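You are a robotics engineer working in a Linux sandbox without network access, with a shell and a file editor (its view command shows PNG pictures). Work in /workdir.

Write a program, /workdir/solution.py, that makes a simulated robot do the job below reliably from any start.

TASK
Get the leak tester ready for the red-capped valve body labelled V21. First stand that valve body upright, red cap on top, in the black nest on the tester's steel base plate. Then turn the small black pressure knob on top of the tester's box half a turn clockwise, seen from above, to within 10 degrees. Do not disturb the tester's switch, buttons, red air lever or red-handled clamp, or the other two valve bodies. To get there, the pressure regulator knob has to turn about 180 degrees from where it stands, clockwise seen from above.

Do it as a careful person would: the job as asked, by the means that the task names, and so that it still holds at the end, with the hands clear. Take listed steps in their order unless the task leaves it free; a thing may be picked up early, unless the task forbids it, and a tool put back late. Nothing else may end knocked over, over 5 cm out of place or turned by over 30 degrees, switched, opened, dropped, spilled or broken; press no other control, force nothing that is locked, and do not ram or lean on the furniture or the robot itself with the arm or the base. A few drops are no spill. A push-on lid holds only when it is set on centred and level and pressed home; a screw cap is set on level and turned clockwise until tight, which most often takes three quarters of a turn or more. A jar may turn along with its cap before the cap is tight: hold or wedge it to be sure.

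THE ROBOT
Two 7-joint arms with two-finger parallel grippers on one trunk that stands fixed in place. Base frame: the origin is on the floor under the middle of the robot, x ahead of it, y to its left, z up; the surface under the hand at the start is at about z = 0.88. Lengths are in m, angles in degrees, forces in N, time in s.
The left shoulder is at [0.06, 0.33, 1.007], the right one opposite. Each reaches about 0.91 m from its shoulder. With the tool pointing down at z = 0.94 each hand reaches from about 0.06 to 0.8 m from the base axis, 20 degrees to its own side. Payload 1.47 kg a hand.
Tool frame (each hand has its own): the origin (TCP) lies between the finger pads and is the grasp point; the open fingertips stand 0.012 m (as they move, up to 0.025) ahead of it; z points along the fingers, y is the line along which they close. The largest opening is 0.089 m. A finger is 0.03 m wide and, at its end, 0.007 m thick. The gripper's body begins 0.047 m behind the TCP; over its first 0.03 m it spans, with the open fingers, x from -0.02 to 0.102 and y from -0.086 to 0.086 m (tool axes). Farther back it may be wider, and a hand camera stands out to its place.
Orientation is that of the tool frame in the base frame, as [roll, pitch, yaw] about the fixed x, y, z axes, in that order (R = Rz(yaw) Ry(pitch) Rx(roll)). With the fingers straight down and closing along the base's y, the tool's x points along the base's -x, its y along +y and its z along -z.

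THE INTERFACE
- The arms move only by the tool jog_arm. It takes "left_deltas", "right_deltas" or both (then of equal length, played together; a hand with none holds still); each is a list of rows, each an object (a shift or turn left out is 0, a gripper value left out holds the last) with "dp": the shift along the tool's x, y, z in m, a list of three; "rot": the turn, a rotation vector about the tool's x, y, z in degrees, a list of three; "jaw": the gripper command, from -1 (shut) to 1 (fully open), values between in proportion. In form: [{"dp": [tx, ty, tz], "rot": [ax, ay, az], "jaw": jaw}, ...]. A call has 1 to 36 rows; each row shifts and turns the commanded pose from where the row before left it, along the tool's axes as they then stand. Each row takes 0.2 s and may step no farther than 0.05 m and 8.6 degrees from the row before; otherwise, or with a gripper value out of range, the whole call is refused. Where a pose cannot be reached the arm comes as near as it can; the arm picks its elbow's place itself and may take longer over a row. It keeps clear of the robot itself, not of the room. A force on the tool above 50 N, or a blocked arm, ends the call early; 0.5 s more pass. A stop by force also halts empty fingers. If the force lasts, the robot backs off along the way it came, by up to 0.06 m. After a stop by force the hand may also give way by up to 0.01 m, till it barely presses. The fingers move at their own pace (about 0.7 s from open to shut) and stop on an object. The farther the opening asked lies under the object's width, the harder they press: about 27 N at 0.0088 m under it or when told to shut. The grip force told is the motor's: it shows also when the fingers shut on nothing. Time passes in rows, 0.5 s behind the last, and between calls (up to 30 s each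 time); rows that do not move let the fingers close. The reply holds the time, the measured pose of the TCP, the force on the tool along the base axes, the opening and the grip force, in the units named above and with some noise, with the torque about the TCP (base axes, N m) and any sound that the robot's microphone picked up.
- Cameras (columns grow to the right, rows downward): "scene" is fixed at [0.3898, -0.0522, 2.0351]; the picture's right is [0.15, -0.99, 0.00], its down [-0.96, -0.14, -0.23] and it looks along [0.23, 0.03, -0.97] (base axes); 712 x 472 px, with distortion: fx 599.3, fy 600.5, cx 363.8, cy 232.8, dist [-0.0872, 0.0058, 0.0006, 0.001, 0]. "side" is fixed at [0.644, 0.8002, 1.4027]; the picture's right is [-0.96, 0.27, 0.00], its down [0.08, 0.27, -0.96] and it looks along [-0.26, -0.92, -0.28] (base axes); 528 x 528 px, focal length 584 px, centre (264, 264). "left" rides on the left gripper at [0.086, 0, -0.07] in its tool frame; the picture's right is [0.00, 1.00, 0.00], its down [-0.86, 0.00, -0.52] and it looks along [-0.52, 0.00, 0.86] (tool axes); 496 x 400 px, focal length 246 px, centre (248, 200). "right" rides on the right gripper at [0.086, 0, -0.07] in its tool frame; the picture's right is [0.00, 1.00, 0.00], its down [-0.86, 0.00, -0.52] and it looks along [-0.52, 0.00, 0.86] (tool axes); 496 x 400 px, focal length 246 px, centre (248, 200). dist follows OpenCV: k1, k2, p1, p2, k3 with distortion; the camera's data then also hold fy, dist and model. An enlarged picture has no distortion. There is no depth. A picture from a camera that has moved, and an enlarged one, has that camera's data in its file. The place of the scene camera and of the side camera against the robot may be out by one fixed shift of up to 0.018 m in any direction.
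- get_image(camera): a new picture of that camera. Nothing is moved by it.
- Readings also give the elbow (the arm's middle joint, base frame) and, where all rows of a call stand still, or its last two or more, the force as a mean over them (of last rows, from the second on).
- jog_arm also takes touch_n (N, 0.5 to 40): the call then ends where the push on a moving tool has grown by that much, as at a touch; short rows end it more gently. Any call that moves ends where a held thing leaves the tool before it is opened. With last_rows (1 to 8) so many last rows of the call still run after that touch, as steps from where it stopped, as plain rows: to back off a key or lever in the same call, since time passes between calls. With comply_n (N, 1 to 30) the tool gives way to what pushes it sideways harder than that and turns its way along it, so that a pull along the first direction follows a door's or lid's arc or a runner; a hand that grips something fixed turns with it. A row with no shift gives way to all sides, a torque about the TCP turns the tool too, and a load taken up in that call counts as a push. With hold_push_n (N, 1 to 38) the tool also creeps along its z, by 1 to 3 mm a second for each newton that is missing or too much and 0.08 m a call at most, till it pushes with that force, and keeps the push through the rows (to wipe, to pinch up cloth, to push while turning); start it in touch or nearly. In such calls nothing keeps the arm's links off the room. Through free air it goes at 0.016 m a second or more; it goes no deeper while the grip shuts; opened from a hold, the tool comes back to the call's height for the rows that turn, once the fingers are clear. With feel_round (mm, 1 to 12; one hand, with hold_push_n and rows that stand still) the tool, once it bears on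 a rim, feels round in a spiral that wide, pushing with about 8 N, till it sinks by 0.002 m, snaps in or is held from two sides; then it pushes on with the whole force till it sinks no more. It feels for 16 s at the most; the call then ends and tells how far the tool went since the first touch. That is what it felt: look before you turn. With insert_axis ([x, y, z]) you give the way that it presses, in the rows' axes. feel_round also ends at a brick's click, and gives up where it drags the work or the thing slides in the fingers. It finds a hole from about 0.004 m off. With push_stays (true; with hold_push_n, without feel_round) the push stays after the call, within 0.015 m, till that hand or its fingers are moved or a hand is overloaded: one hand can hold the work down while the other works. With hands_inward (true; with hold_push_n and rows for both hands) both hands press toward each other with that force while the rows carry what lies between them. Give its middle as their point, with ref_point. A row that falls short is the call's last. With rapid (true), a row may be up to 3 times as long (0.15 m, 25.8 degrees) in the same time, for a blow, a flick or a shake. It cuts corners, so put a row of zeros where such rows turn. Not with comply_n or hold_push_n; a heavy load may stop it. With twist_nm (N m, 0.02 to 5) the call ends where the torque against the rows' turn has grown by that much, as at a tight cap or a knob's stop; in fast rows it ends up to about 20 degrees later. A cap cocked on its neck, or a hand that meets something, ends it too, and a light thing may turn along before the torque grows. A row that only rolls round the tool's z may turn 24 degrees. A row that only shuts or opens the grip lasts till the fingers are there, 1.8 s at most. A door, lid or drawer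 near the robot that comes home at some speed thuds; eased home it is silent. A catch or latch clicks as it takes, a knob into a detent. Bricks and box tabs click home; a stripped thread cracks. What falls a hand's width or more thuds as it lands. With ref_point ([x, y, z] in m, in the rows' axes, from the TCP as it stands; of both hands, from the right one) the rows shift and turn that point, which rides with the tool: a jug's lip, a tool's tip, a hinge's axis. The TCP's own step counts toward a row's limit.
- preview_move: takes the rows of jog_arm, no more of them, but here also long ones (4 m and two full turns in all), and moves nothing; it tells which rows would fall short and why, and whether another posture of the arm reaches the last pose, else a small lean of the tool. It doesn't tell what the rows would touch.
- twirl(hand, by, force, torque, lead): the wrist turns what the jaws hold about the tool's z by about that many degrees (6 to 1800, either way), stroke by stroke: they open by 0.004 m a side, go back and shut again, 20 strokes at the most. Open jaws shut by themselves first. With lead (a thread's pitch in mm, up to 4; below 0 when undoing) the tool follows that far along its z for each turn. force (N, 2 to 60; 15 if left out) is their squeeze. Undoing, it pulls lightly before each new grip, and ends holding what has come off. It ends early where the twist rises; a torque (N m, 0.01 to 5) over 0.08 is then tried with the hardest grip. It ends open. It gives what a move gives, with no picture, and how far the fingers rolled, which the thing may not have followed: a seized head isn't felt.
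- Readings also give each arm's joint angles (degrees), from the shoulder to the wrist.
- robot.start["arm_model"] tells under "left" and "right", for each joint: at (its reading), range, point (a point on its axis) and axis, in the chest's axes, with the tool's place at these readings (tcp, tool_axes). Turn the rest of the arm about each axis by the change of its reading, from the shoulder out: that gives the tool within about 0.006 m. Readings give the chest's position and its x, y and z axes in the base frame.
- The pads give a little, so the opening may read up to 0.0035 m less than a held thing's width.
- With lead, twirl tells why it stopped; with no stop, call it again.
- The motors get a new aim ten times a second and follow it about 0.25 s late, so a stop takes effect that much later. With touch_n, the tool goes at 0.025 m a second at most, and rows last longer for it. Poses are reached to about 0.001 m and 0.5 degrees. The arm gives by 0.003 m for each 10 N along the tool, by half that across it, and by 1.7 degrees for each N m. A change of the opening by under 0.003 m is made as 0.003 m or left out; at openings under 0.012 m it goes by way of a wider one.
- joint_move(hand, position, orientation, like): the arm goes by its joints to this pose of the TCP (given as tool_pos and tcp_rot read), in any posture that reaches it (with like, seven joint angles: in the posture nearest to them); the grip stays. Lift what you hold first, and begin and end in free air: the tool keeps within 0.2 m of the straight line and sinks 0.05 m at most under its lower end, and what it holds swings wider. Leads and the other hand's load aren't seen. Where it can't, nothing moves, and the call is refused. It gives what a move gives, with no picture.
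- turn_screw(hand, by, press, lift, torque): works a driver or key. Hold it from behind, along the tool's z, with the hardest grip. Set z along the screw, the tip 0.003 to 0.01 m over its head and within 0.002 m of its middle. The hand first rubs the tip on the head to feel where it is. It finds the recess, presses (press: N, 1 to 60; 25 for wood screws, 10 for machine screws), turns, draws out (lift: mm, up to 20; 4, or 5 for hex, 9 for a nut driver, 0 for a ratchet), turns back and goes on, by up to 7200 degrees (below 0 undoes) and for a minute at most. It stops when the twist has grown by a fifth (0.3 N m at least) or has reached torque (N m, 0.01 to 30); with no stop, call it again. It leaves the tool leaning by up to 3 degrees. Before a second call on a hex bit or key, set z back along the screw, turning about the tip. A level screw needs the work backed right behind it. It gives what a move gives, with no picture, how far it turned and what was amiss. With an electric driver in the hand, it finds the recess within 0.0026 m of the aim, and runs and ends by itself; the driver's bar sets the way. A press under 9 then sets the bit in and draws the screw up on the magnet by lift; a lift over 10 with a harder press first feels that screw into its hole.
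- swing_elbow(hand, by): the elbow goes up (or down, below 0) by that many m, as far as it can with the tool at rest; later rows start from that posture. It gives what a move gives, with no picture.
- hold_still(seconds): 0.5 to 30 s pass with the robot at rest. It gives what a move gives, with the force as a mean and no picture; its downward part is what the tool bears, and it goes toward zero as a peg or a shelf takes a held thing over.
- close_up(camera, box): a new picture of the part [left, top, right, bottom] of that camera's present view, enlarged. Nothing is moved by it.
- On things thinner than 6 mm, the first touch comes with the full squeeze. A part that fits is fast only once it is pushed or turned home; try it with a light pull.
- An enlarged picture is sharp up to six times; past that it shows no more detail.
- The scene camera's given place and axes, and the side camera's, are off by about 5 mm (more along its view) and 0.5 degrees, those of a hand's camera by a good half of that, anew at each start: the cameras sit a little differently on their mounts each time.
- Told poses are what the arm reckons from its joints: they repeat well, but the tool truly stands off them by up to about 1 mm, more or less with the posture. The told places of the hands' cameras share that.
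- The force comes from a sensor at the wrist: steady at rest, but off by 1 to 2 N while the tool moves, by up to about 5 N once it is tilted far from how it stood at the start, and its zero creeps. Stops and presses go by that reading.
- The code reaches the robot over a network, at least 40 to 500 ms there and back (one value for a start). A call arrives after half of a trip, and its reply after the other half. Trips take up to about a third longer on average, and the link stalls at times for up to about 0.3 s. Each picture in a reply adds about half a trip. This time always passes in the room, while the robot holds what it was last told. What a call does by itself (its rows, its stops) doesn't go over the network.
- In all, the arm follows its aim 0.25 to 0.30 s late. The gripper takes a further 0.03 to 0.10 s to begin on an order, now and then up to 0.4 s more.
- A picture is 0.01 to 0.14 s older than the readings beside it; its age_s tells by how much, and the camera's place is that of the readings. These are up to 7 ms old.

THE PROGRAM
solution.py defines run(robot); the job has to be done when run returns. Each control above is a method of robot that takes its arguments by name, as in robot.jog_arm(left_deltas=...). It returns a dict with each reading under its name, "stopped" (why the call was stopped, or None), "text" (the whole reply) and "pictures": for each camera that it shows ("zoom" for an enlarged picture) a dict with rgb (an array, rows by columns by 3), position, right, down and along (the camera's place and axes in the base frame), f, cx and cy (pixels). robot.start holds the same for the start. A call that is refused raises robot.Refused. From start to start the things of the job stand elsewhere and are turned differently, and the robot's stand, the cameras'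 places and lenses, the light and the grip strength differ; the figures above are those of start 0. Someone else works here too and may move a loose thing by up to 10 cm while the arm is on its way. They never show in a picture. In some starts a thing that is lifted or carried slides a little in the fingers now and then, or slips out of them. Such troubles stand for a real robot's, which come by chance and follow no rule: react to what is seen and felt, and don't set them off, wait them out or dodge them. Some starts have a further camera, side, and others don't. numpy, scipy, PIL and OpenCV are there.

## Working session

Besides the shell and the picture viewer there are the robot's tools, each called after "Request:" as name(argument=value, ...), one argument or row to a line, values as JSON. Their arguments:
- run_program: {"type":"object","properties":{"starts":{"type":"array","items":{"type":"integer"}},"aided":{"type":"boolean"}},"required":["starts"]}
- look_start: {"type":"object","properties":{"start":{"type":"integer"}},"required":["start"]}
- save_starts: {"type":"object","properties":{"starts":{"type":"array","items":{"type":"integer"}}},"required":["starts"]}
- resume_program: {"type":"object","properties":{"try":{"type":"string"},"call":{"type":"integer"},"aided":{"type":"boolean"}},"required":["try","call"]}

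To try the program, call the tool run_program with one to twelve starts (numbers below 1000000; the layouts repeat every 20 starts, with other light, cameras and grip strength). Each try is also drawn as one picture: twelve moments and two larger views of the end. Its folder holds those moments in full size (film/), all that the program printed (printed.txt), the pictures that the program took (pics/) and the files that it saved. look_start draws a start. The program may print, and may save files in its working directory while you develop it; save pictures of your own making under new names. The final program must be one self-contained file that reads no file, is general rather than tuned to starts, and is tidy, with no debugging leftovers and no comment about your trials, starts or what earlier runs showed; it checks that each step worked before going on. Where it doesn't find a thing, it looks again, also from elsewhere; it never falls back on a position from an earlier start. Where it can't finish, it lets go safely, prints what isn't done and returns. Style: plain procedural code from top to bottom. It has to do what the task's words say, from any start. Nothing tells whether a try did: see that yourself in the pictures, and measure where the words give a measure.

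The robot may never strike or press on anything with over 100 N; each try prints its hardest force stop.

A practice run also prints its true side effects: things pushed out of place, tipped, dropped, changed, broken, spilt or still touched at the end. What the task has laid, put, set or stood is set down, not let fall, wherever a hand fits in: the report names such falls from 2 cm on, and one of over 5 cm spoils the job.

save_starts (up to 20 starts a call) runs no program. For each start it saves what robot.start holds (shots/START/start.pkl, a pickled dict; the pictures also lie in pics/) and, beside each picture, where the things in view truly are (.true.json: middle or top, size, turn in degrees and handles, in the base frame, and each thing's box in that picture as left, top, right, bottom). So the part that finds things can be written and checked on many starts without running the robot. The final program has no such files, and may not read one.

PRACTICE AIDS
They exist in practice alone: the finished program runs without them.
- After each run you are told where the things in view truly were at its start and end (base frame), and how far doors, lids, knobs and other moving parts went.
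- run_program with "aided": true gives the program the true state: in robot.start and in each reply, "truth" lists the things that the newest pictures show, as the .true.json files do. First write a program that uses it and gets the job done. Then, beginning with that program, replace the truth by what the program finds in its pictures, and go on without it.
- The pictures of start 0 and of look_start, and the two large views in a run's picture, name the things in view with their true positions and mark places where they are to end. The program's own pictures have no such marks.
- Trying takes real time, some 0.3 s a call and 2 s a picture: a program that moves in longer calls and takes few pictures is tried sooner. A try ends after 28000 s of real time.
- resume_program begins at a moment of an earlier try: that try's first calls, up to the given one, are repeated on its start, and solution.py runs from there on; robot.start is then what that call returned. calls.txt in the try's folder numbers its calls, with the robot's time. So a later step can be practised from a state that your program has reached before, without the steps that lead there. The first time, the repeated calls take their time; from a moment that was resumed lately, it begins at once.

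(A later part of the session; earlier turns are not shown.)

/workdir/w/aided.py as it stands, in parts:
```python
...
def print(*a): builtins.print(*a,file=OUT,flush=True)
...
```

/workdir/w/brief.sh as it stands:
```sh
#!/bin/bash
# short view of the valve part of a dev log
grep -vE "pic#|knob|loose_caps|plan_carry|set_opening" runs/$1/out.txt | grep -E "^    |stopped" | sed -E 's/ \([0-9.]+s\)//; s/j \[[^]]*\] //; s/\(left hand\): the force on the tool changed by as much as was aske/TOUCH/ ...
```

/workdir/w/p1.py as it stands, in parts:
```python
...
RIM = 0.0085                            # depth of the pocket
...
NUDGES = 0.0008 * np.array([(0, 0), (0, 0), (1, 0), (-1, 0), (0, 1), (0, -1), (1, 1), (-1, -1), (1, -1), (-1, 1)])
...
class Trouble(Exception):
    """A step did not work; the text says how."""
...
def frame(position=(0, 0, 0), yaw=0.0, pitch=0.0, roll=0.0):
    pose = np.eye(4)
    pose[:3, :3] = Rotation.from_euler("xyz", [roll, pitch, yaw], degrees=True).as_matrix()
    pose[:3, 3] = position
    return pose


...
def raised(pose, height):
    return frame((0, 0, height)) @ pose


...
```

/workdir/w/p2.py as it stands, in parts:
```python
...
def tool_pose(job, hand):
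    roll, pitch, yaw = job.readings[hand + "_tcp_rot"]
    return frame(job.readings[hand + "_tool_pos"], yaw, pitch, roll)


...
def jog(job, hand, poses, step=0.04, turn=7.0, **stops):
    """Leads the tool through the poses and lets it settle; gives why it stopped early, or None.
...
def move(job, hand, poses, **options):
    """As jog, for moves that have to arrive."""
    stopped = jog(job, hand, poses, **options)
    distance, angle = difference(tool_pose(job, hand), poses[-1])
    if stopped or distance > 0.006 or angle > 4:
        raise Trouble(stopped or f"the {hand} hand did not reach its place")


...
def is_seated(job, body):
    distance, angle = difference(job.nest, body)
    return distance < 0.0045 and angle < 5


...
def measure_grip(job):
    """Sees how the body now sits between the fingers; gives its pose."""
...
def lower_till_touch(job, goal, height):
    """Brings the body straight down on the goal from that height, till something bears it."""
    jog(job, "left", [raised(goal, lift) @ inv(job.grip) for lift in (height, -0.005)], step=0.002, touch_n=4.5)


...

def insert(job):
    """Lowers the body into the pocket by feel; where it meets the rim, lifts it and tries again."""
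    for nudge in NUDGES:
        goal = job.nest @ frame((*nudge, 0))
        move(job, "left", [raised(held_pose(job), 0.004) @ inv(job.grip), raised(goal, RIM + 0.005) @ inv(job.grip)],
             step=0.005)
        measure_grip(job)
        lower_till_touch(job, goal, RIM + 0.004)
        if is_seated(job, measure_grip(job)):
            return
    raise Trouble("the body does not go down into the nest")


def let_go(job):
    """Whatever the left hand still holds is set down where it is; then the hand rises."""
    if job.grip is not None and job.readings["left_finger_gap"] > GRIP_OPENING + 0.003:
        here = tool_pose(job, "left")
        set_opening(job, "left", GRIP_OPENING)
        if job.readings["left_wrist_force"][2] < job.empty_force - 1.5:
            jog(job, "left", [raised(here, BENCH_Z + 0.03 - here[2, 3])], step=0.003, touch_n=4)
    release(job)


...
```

```bash
cd /workdir; ls runs | tail -12; bash w/brief.sh 010_start37; echo; grep -n -B3 -A6 "let_go" runs/010_start37/out.txt | cut -c1-220 | head -60
```

```text
008_start7
009_start14
009_start7
009_start9
010_start23
010_start25
010_start28
010_start30
010_start31
010_start32
010_start35
010_start37
fit finger_outline [587.1, 44.8, 1036.9] ypr[-179.8, 19.9, -179.8] 1.00
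calibrate [-2.2  0.3  4.1]
find_nest [670.2, 46.0, 904.7] ypr[0.2, 0.0, 0.0] 0.97
fit nest_outline [670.3, 45.3, 904.6] ypr[0.2, 0.0, 0.0] 0.97
measure_nest [671.1, 45.3, 904.6] ypr[0.2, 0.0, 0.0]
body_under_cap [522.7, 195.8, 880.7] ypr[4.5, 0.0, 0.4] 1 TRUE err [1.7 0.6 0.2] yaw 4.0 tilt 0
choose_lean 20.0
[523.1, 195.5, 880.7] ypr[4.6, 0.3, 0.2] TRUE err [2.3 0.4 0.2] yaw 4.0 tilt 0 G [ 0.2  0.4 43.2] lean 20.6 rel [-147.6  150.7  -23.9]
25.1 bring_to_nest>carry_a_stretch>jog l [0.5234, 0.196, 0.9419] [179.8, 20.5, -175.6] F [0.1, -0.6, 0.6] gap 0.038 stopped in row 1 TOUCHd; the c 
[522.5, 195.9, 880.6] ypr[4.8, 0.0, 0.3] TRUE err [1.5 0.6 0.1] yaw 4.0 tilt 0 G [ 0.7  0.5 61.3] lean 20.5 rel [-148.1  150.8  -24. ]
choose_lean 20.0
body_under_cap [521.7, 196.7, 880.6] ypr[4.9, 0.0, 0.4] 1 TRUE err [1.7 1.4 0.1] yaw 4.0 tilt 0
choose_lean 20.0
[521.9, 195.4, 879.7] ypr[4.8, 1.1, 0.2] TRUE err [ 2.6  0.3 -0.8] yaw 5.0 tilt 0 G [-0.7  0.3 43.9] lean 21.0 rel [-148.7  150.4  -24.9]
[552.2, 63.7, 895.8] ypr[1.2, -0.2, 0.1] TRUE err [2.1 0.6 0.3] yaw 1.0 tilt 1 G [-0.4  0.2 43.4] lean 20.9 rel [-118.8   18.6   -8.9]
[671.5, 44.9, 928.5] ypr[-0.1, -0.0, 0.0] TRUE err [ 2.4 -0.1  0. ] yaw 0.0 tilt 1 G [-0.3  0.3 43.8] lean 21.0 rel [ 0.4 -0.4 23.9]
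body_under_cap [671.3, 44.9, 905.2] ypr[0.6, 0.4, 0.3] 1 TRUE err [1.5 0.7 0.7] yaw 0.0 tilt 0
fit finger_outline [706.6, -118.5, 1209.4] ypr[18.3, -38.1, -179.9] 1.00
calibrate [-2.9 -2.1  3.9]

73-     track_body [671.5, 44.9, 928.5] ypr[-0.1, -0.0, 0.0] TRUE err [ 2.4 -0.1  0. ] yaw 0.0 tilt 1 (0.0s)
74-     measure_grip tool in body [-0.3  0.3 43.8] lean 21.0 rel [ 0.4 -0.4 23.9] (0.1s)
75-  66.9 insert>move>jog l [0.672, 0.0445, 0.9746] [-179.6, 21.5, -179.9] F [-2.0, 1.3, 11.3] gap 0.038 j [32, 26, -6, 87, -9, 48, -148]  
76:  67.7 seat_body>let_go>set_opening l [0.672, 0.0445, 0.9746] [-179.6, 21.5, -179.9] F [-2.1, 1.3, 11.3] gap 0.038 j [32, 26, -6, 87, -9, 48, -148]  
77:  70.5 let_go>release>set_opening l [0.6718, 0.0446, 0.9749] [-179.6, 21.5, -179.9] F [0.1, -0.2, 0.3] gap 0.0597 j [32, 26, -6, 87, -9, 48, -147]  
78:  73.4 let_go>release>jog l [0.6515, 0.0449, 1.0274] [-179.7, 20.9, -179.9] F [0.1, 0.0, 0.2] gap 0.0597 j [32, 21, -5, 86, -10, 55, -147]  
79:  74.5 let_go>release>set_opening l [0.6516, 0.045, 1.0274] [-179.7, 20.9, -179.9] F [0.0, 0.0, 0.0] gap 0.0889 j [32, 21, -5, 86, -10, 55, -147]  
80-  78.4 find_body>travel>jog l [0.3594, 0.1742, 1.181] [179.6, 0.1, -179.7] F [0.1, -0.1, 0.4] gap 0.0889 j [31, -23, -2, 104, -1, 99, -151]  
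81-  pic#20 seat_body>find_body>look
82-     loose_caps [[712.0, 202.0, 948.0], [704.0, 36.0, 948.0], [619.0, 192.0, 948.0]] (0.1s)
83-  81.3 inspect_cap>travel>jog l [0.6638, 0.0347, 1.0487] [179.8, 20.1, 180.0] F [0.4, 0.1, 0.4] gap 0.0889 j [33, 26, -5, 76, -8, 61, -148]  
84-  pic#21 find_body>inspect_cap>look
85-     loose_caps [[714.0, 200.0, 948.0], [698.0, 47.0, 948.0]] (0.1s)
```

```bash
cd /workdir; bash w/brief.sh 010_start32; cat runs/010_start37/printed.txt | cut -c1-400
```

```text
fit finger_outline [558.7, -56.5, 1035.5] ypr[177.2, 19.8, -179.8] 0.97
calibrate [1.9 3.6 1. ]
find_nest [619.7, -56.9, 904.3] ypr[-0.1, 0.0, 0.0] 1.00
fit nest_outline [619.8, -56.1, 904.0] ypr[-0.1, 0.0, 0.0] 1.00
measure_nest [620.6, -56.1, 904.0] ypr[-0.1, 0.0, 0.0]
body_under_cap [506.2, 51.0, 879.9] ypr[4.0, -0.2, -0.1] 1 TRUE err [ 2.1 -2.  -0.6] yaw 4.0 tilt 0
choose_lean 20.0
[505.8, 51.8, 879.3] ypr[4.3, 0.4, 0.0] TRUE err [ 2.1 -0.2 -1.2] yaw 4.0 tilt 0 G [ 0.3  0.  43.9] lean 20.1 rel [-115.   107.6  -24.6]
[525.1, -55.4, 928.4] ypr[0.5, -0.1, 0.1] TRUE err [ 1.1 -0.4 -0.1] yaw 1.0 tilt 0 G [ 0.3 -0.1 43.7] lean 19.9 rel [-95.4   0.6  24.4]
38.3 bring_to_nest>carry_a_stretch>jog l [0.5967, -0.0567, 0.9729] [179.9, 20.1, -179.9] F [-0.1, 0.1, -0.1] gap 0.0388 stopped in row 6 TOUCHd; the c 
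[599.5, -56.9, 910.0] ypr[0.2, 12.8, -0.2] TRUE err [ 1.4 -0.7 -0.3] yaw 0.0 tilt 12 G [-16.6   0.1  60.8] lean 32.8 rel [-21.   -0.6   6. ]
bare_spot [440.6, -55.8, 880.0] ypr[-0.1, 0.0, 0.0]
[460.4, -54.5, 895.8] ypr[0.2, -0.9, 0.1] TRUE err [-0.1 -0.6  0.3] yaw 0.0 tilt 1 G [-15.6   0.2  60.6] lean 32.1 rel [-160.1    1.1   -8.2]
[440.4, -56.1, 896.2] ypr[-2.5, -0.0, -0.4] TRUE err [ 0.4 -1.9  0.7] yaw 0.0 tilt 0 G [-15.6  -0.1  60.5] lean 31.9 rel [-180.2    1.1   -7.9]
55.7 put_aside>lower_till_touch>jog l [0.4248, -0.0549, 0.9409] [179.9, 32.4, 179.7] F [-0.5, 0.1, -2.5] gap 0.038 stopped in row 13 TOUCHd; the  
body_under_cap [442.1, -56.0, 879.7] ypr[-0.2, -0.2, -0.1] 1 TRUE err [ 2.  -1.9 -0.8] yaw 0.0 tilt 0
choose_lean 20.0
[441.8, -56.3, 878.7] ypr[-1.3, 1.2, -0.3] TRUE err [ 2.6 -1.1 -1.8] yaw -1.0 tilt 0 G [-1.4 -0.2 45.3] lean 21.5 rel [-178.8    0.2  -25.3]
[563.2, -55.5, 928.2] ypr[-0.5, 0.1, 0.0] TRUE err [ 2.3 -0.5 -1.3] yaw -1.0 tilt 1 G [-1.  -0.3 45.3] lean 21.4 rel [-57.4   0.7  24.2]
[620.9, -56.1, 928.3] ypr[-0.7, 0.2, -0.6] TRUE err [ 2.  -0.7 -1.2] yaw -1.0 tilt 1 G [-1.  -0.4 45.2] lean 21.5 rel [ 0.3  0.5 24.3]
[621.2, -56.2, 917.4] ypr[-0.6, -0.4, -0.1] TRUE err [ 2.  -1.2 -1.1] yaw -1.0 tilt 2 G [-1.3 -0.2 45.2] lean 21.4 rel [ 0.6  0.2 13.4]
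98.2 insert>lower_till_touch>jog l [0.6197, -0.0562, 0.9483] [179.8, 21.1, -179.8] F [0.2, 0.2, -1.6] gap 0.038 stopped in row 11 TOUCHd; the  
[620.3, -57.1, 903.2] ypr[-1.3, 0.3, -0.4] TRUE err [ 2.5 -0.9 -1.3] yaw 0.0 tilt 1 G [-0.8 -0.  45.1] lean 21.5 rel [-0.2  0.1 -0.8]
track_body [620.6, -56.6, 904.2] ypr[0.2, -0.2, -0.1] TRUE err [ 1.5 -0.6 -0.3] yaw 0.0 tilt 0
fit finger_outline [652.6, -210.1, 1203.7] ypr[10.9, -37.9, -179.7] 1.00
calibrate [-0.6  2.6  0.4]
Starting over with the valve body: the left hand did not reach its place
Done: V21 stands in the nest, and the knob is turned 178 degrees clockwise.
```

```bash
cd /workdir; sed -n 60,80p runs/010_start37/out.txt | cut -c1-250; ls runs/010_start37 runs/010_start37/film; grep -n "" runs/010_start37/calls.txt | sed -n 38,52p | cut -c1-300
```

```text
  pic#17 pick_up>measure_grip>look
     track_body [521.9, 195.4, 879.7] ypr[4.8, 1.1, 0.2] TRUE err [ 2.6  0.3 -0.8] yaw 5.0 tilt 0 (0.1s)
     measure_grip tool in body [-0.7  0.3 43.9] lean 21.0 rel [-148.7  150.4  -24.9] (0.1s)
     plan_carry [[522, 195, 896], [535, 139, 896], [548, 83, 896], [575, 45, 928], [633, 45, 928]] (0.0s)
  50.4 carry_a_stretch>move>jog l [0.5224, 0.1961, 0.9396] [-179.9, 20.9, -175.1] F [-0.1, 0.0, -3.2] gap 0.038 j [31, -8, -12, 136, -18, 33, -144]  
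  56.8 bring_to_nest>carry_a_stretch>jog l [0.5516, 0.0637, 0.9392] [-180.0, 21.1, -179.0] F [-0.1, 0.3, -3.4] gap 0.038 j [36, 8, -5, 119, -18, 37, -135]  
  pic#18 carry_a_stretch>measure_grip>look
     track_body [552.2, 63.7, 895.8] ypr[1.2, -0.2, 0.1] TRUE err [2.1 0.6 0.3] yaw 1.0 tilt 1 (0.1s)
     measure_grip tool in body [-0.4  0.2 43.4] lean 20.9 rel [-118.8   18.6   -8.9] (0.1s)
     plan_carry [[552, 64, 896], [594, 45, 928], [652, 45, 928]] (0.0s)
  58.1 carry_a_stretch>move>jog l [0.5516, 0.0637, 0.9393] [-180.0, 21.1, -179.0] F [-0.1, 0.2, -3.4] gap 0.038 j [36, 8, -5, 119, -18, 37, -135]  
  65.0 bring_to_nest>carry_a_stretch>jog l [0.6711, 0.0452, 0.9723] [-180.0, 21.0, 180.0] F [-0.3, 0.2, -3.3] gap 0.038 j [32, 27, -6, 87, -9, 48, -148]  
  pic#19 carry_a_stretch>measure_grip>look
     track_body [671.5, 44.9, 928.5] ypr[-0.1, -0.0, 0.0] TRUE err [ 2.4 -0.1  0. ] yaw 0.0 tilt 1 (0.0s)
     measure_grip tool in body [-0.3  0.3 43.8] lean 21.0 rel [ 0.4 -0.4 23.9] (0.1s)
  66.9 insert>move>jog l [0.672, 0.0445, 0.9746] [-179.6, 21.5, -179.9] F [-2.0, 1.3, 11.3] gap 0.038 j [32, 26, -6, 87, -9, 48, -148]  
  67.7 seat_body>let_go>set_opening l [0.672, 0.0445, 0.9746] [-179.6, 21.5, -179.9] F [-2.1, 1.3, 11.3] gap 0.038 j [32, 26, -6, 87, -9, 48, -148]  
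  70.5 let_go>release>set_opening l [0.6718, 0.0446, 0.9749] [-179.6, 21.5, -179.9] F [0.1, -0.2, 0.3] gap 0.0597 j [32, 26, -6, 87, -9, 48, -147]  
  73.4 let_go>release>jog l [0.6515, 0.0449, 1.0274] [-179.7, 20.9, -179.9] F [0.1, 0.0, 0.2] gap 0.0597 j [32, 21, -5, 86, -10, 55, -147]  
  74.5 let_go>release>set_opening l [0.6516, 0.045, 1.0274] [-179.7, 20.9, -179.9] F [0.0, 0.0, 0.0] gap 0.0889 j [32, 21, -5, 86, -10, 55, -147]  
  78.4 find_body>travel>jog l [0.3594, 0.1742, 1.181] [179.6, 0.1, -179.7] F [0.1, -0.1, 0.4] gap 0.0889 j [31, -23, -2, 104, -1, 99, -151]  
runs/010_start37:
calls.txt
film
film.png
log.pkl
out.txt
pics
printed.txt
solution.py

runs/010_start37/film:
00_0s.png
01_12s.png
02_26s.png
03_46s.png
04_65s.png
05_76s.png
06_88s.png
07_99s.png
08_112s.png
09_134s.png
10_151s.png
11_161s.png
38:38 41.2 s jog_arm
39:39 42.3 s hold_still
40:40 46.5 s jog_arm
41:41 46.5 s close_up
42:42 47.8 s jog_arm
43:43 48.8 s hold_still
44:44 48.9 s close_up
45:45 50.4 s jog_arm
46:46 56.8 s jog_arm
47:47 56.8 s close_up
48:48 58.1 s jog_arm
49:49 65.0 s jog_arm
50:50 65.0 s close_up
51:51 66.9 s jog_arm
52:52 67.7 s jog_arm
```

View /workdir/runs/010_start37/film.png

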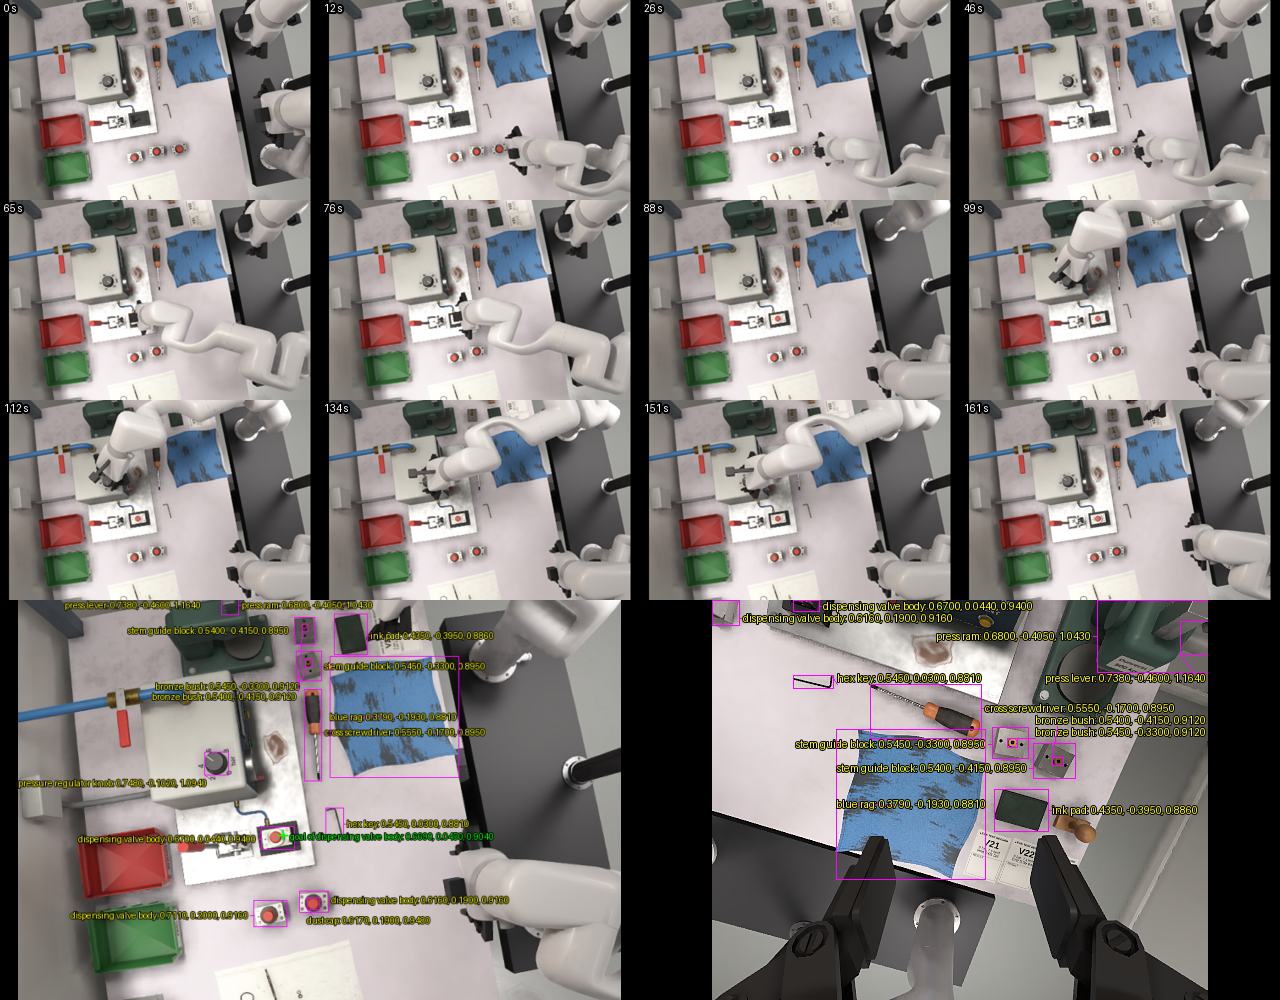

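```bash
cd /workdir; cat > w/exp2.py <<'EOF'

def run(robot):
    job = SimpleNamespace(robot=robot, readings=robot.start, aims={}, camera_shift={"left": np.zeros(3), "right": np.zeros(3)})
    r = robot.hold_still(seconds=0.5); job.readings = r
    print(r["left_tool_pos"], r["left_wrist_force"])
    here = tool_pose(job, "left")
    s = jog(job, "left", [raised(here, 0.004), raised(here, -0.0104)], step=0.005)
    print(s, job.readings["text"][:900])
    p = robot.get_image(camera="left")
    print([ (t["name"], t["centre"], t["tilt"]) for t in p["truth"] if "valve" in t["name"]])
    r = robot.hold_still(seconds=1)
    print(r["left_tool_pos"], r["left_wrist_force"])
EOF
cat w/p1.py w/p2.py w/exp2.py > solution.py
```

```text
(no output)
```

Request:
resume_program(
  try="010_start37",
  call=50,
  aided=true,
)

```text
start 37: the program ran to its end; ended at 70 s after 4 calls; force stops 0; side effects: module is still touched; picture: runs/011_start37/film.png
truly, at the start (base frame, m): dispensing valve body middle [0.521, 0.195, 0.916], turned -86.0 degrees; leak tester nest top [0.669, 0.045, 0.904], turned -90.0 degrees; pressure regulator knob middle [0.748, -0.102, 1.094], turned to 0.0 degrees (shut 0.0, open 270.0); dispensing valve body middle [0.616, 0.19, 0.916], turned -97.0 degrees; dispensing valve body middle [0.711, 0.2, 0.916], turned -87.0 degrees; dust cap middle [0.522, 0.195, 0.948], turned -86.0 degrees
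truly, at the end (base frame, m): dispensing valve body middle [0.67, 0.044, 0.94], turned -90.0 degrees; leak tester nest top [0.669, 0.045, 0.904], turned -90.0 degrees; pressure regulator knob middle [0.748, -0.102, 1.094], turned to 0.0 degrees (shut 0.0, open 270.0); dispensing valve body middle [0.616, 0.19, 0.916], turned -97.0 degrees; dispensing valve body middle [0.711, 0.2, 0.916], turned -87.0 degrees; dust cap middle [0.671, 0.044, 0.973], turned -90.0 degrees; clamp bar middle [0.744, 0.045, 1.038], turned to 82.0 degrees (shut -3.0, open 90.0); clamp pad middle [0.726, 0.045, 1.075], slid to -0.0 (shut 0.0, open 0.003); tester power switch middle [0.688, -0.088, 0.928], turned to -25.0 degrees (shut -25.0, open 25.0); dust cap middle [0.617, 0.19, 0.948], turned -97.0 degrees; toggle clamp middle [0.784, 0.045, 1.085], turned to 95.0 degrees (shut 0.0, open 95.0); dust cap middle [0.712, 0.2, 0.948], turned -87.0 degrees; hex key middle [0.545, 0.03, 0.881], turned -85.0 degrees; test button middle [0.695, -0.165, 0.932], slid to -0.0 (shut 0.0, open 0.003); cross screwdriver middle [0.555, -0.17, 0.895], turned 86.0 degrees; vent button middle [0.695, -0.229, 0.932], slid to -0.0 (shut 0.0, open 0.003)
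truly, parts that move: pressure regulator knob turns from 0 (shut) to 270 (open) degrees: 0 at the start, 0 to 0 on the way, 0 at the end; clamp pad slides from 0 (shut) to 3 (open) mm: -0 at the start, -0 to -0 on the way, -0 at the end; clamp bar turns from -3 (shut) to 90 (open) degrees: 82 at the start, 82 to 82 on the way, 82 at the end; tester power switch turns from -25 (shut) to 25 (open) degrees: -25 at the start, -25 to -25 on the way, -25 at the end; toggle clamp turns from 0 (shut) to 95 (open) degrees: 95 at the start, 95 to 95 on the way, 95 at the end; test button slides from 0 (shut) to 3 (open) mm: -0 at the start, -0 to -0 on the way, -0 at the end; vent button slides from 0 (shut) to 3 (open) mm: -0 at the start, -0 to -0 on the way, -0 at the end
[0.6708, 0.0453, 0.9724] [-0.2, 0.0, -3.2]
None t: 67.9
left_tool_pos: [0.6714, 0.0452, 0.975]
left_tcp_rot: [-179.9, 21.5, 180.0]
left_wrist_force: [-2.7, 1.8, 12.3]
left_mean force: [-2.94, 1.71, 12.28]
left_moment: [0.21, 0.2, -0.04]
left_finger_gap: 0.038
left_finger_force: 25.7
left_joint angles: [32.1, 26.5, -5.7, 87.1, -9.6, 47.8, -147.3]
left_elbow: [0.213, 0.24, 1.2457]
right_tool_pos: [0.297, -0.1195, 1.326]
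right_tcp_rot: [180.0, 0.0, 180.0]
right_wrist_force: [0.1, 0.0, 0.0]
right_mean force: [0.1, 0.1, -0.05]
right_moment: [-0.01, 0.02, 0.0]
right_finger_gap: 0.0889
right_finger_force: 0.1
right_joint angles: [42.9, -7.3, -1.0, 60.3, -0.2, 127.1, -138.2]
right_elbow: [0.071, -0.3209, 1.3042]
left joints allow a turn about the tool's z of: [30.0, -360.0]
chest position: [-0.0002, 0.0, 1.0071]
chest axes: [[1.0, 0.0, 0.0003], [0.0, 1.0, 0.0], [-0.0003, 0.0, 1.0]]
[('dispensing valve body', [0.67, 0.044, 0.94], 0), ('dispensing valve body', [0.616, 0.19, 0.916], 0), ('dispensing valve body', [0.711, 0.2, 0.916], 0)]
[0.6713, 0.0452, 0.975] [-2.9, 1.6, 12.6]
```

```bash
cd /workdir; python3 - <<'EOF'
s = open('w/p2.py').read()
old = s[s.index("def insert(job):"):s.index("def let_go(job):")]
new = '''def insert(job):
    """Lowers the body into the pocket by feel; where it meets the rim, lifts it and tries again."""
    for nudge in NUDGES:
        goal = job.nest @ frame((*nudge, 0))
        jog(job, "left", [raised(goal, RIM + 0.005) @ inv(job.grip)], step=0.005, touch_n=4.5)
        body = measure_grip(job)
        if not is_seated(job, body):
            lower_till_touch(job, goal, RIM + 0.004)
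            body = measure_grip(job)
        if is_seated(job, body):
            return
        move(job, "left", [raised(body, 0.004) @ inv(job.grip)], step=0.005)
    raise Trouble("the body does not go down into the nest")


'''
s = s.replace(old, new)
open('w/p2.py','w').write(s)
EOF
cat w/p1.py w/p2.py w/dev.py > solution.py; awk 'length>120{print FILENAME": "FNR": "length}' w/p1.py w/p2.py; python3 -m pyflakes solution.py 2>&1 | head
```

```text
w/p1.py: 464: 124
w/p2.py: 97: 121
w/p2.py: 286: 121
python3.13: No module named pyflakes
```

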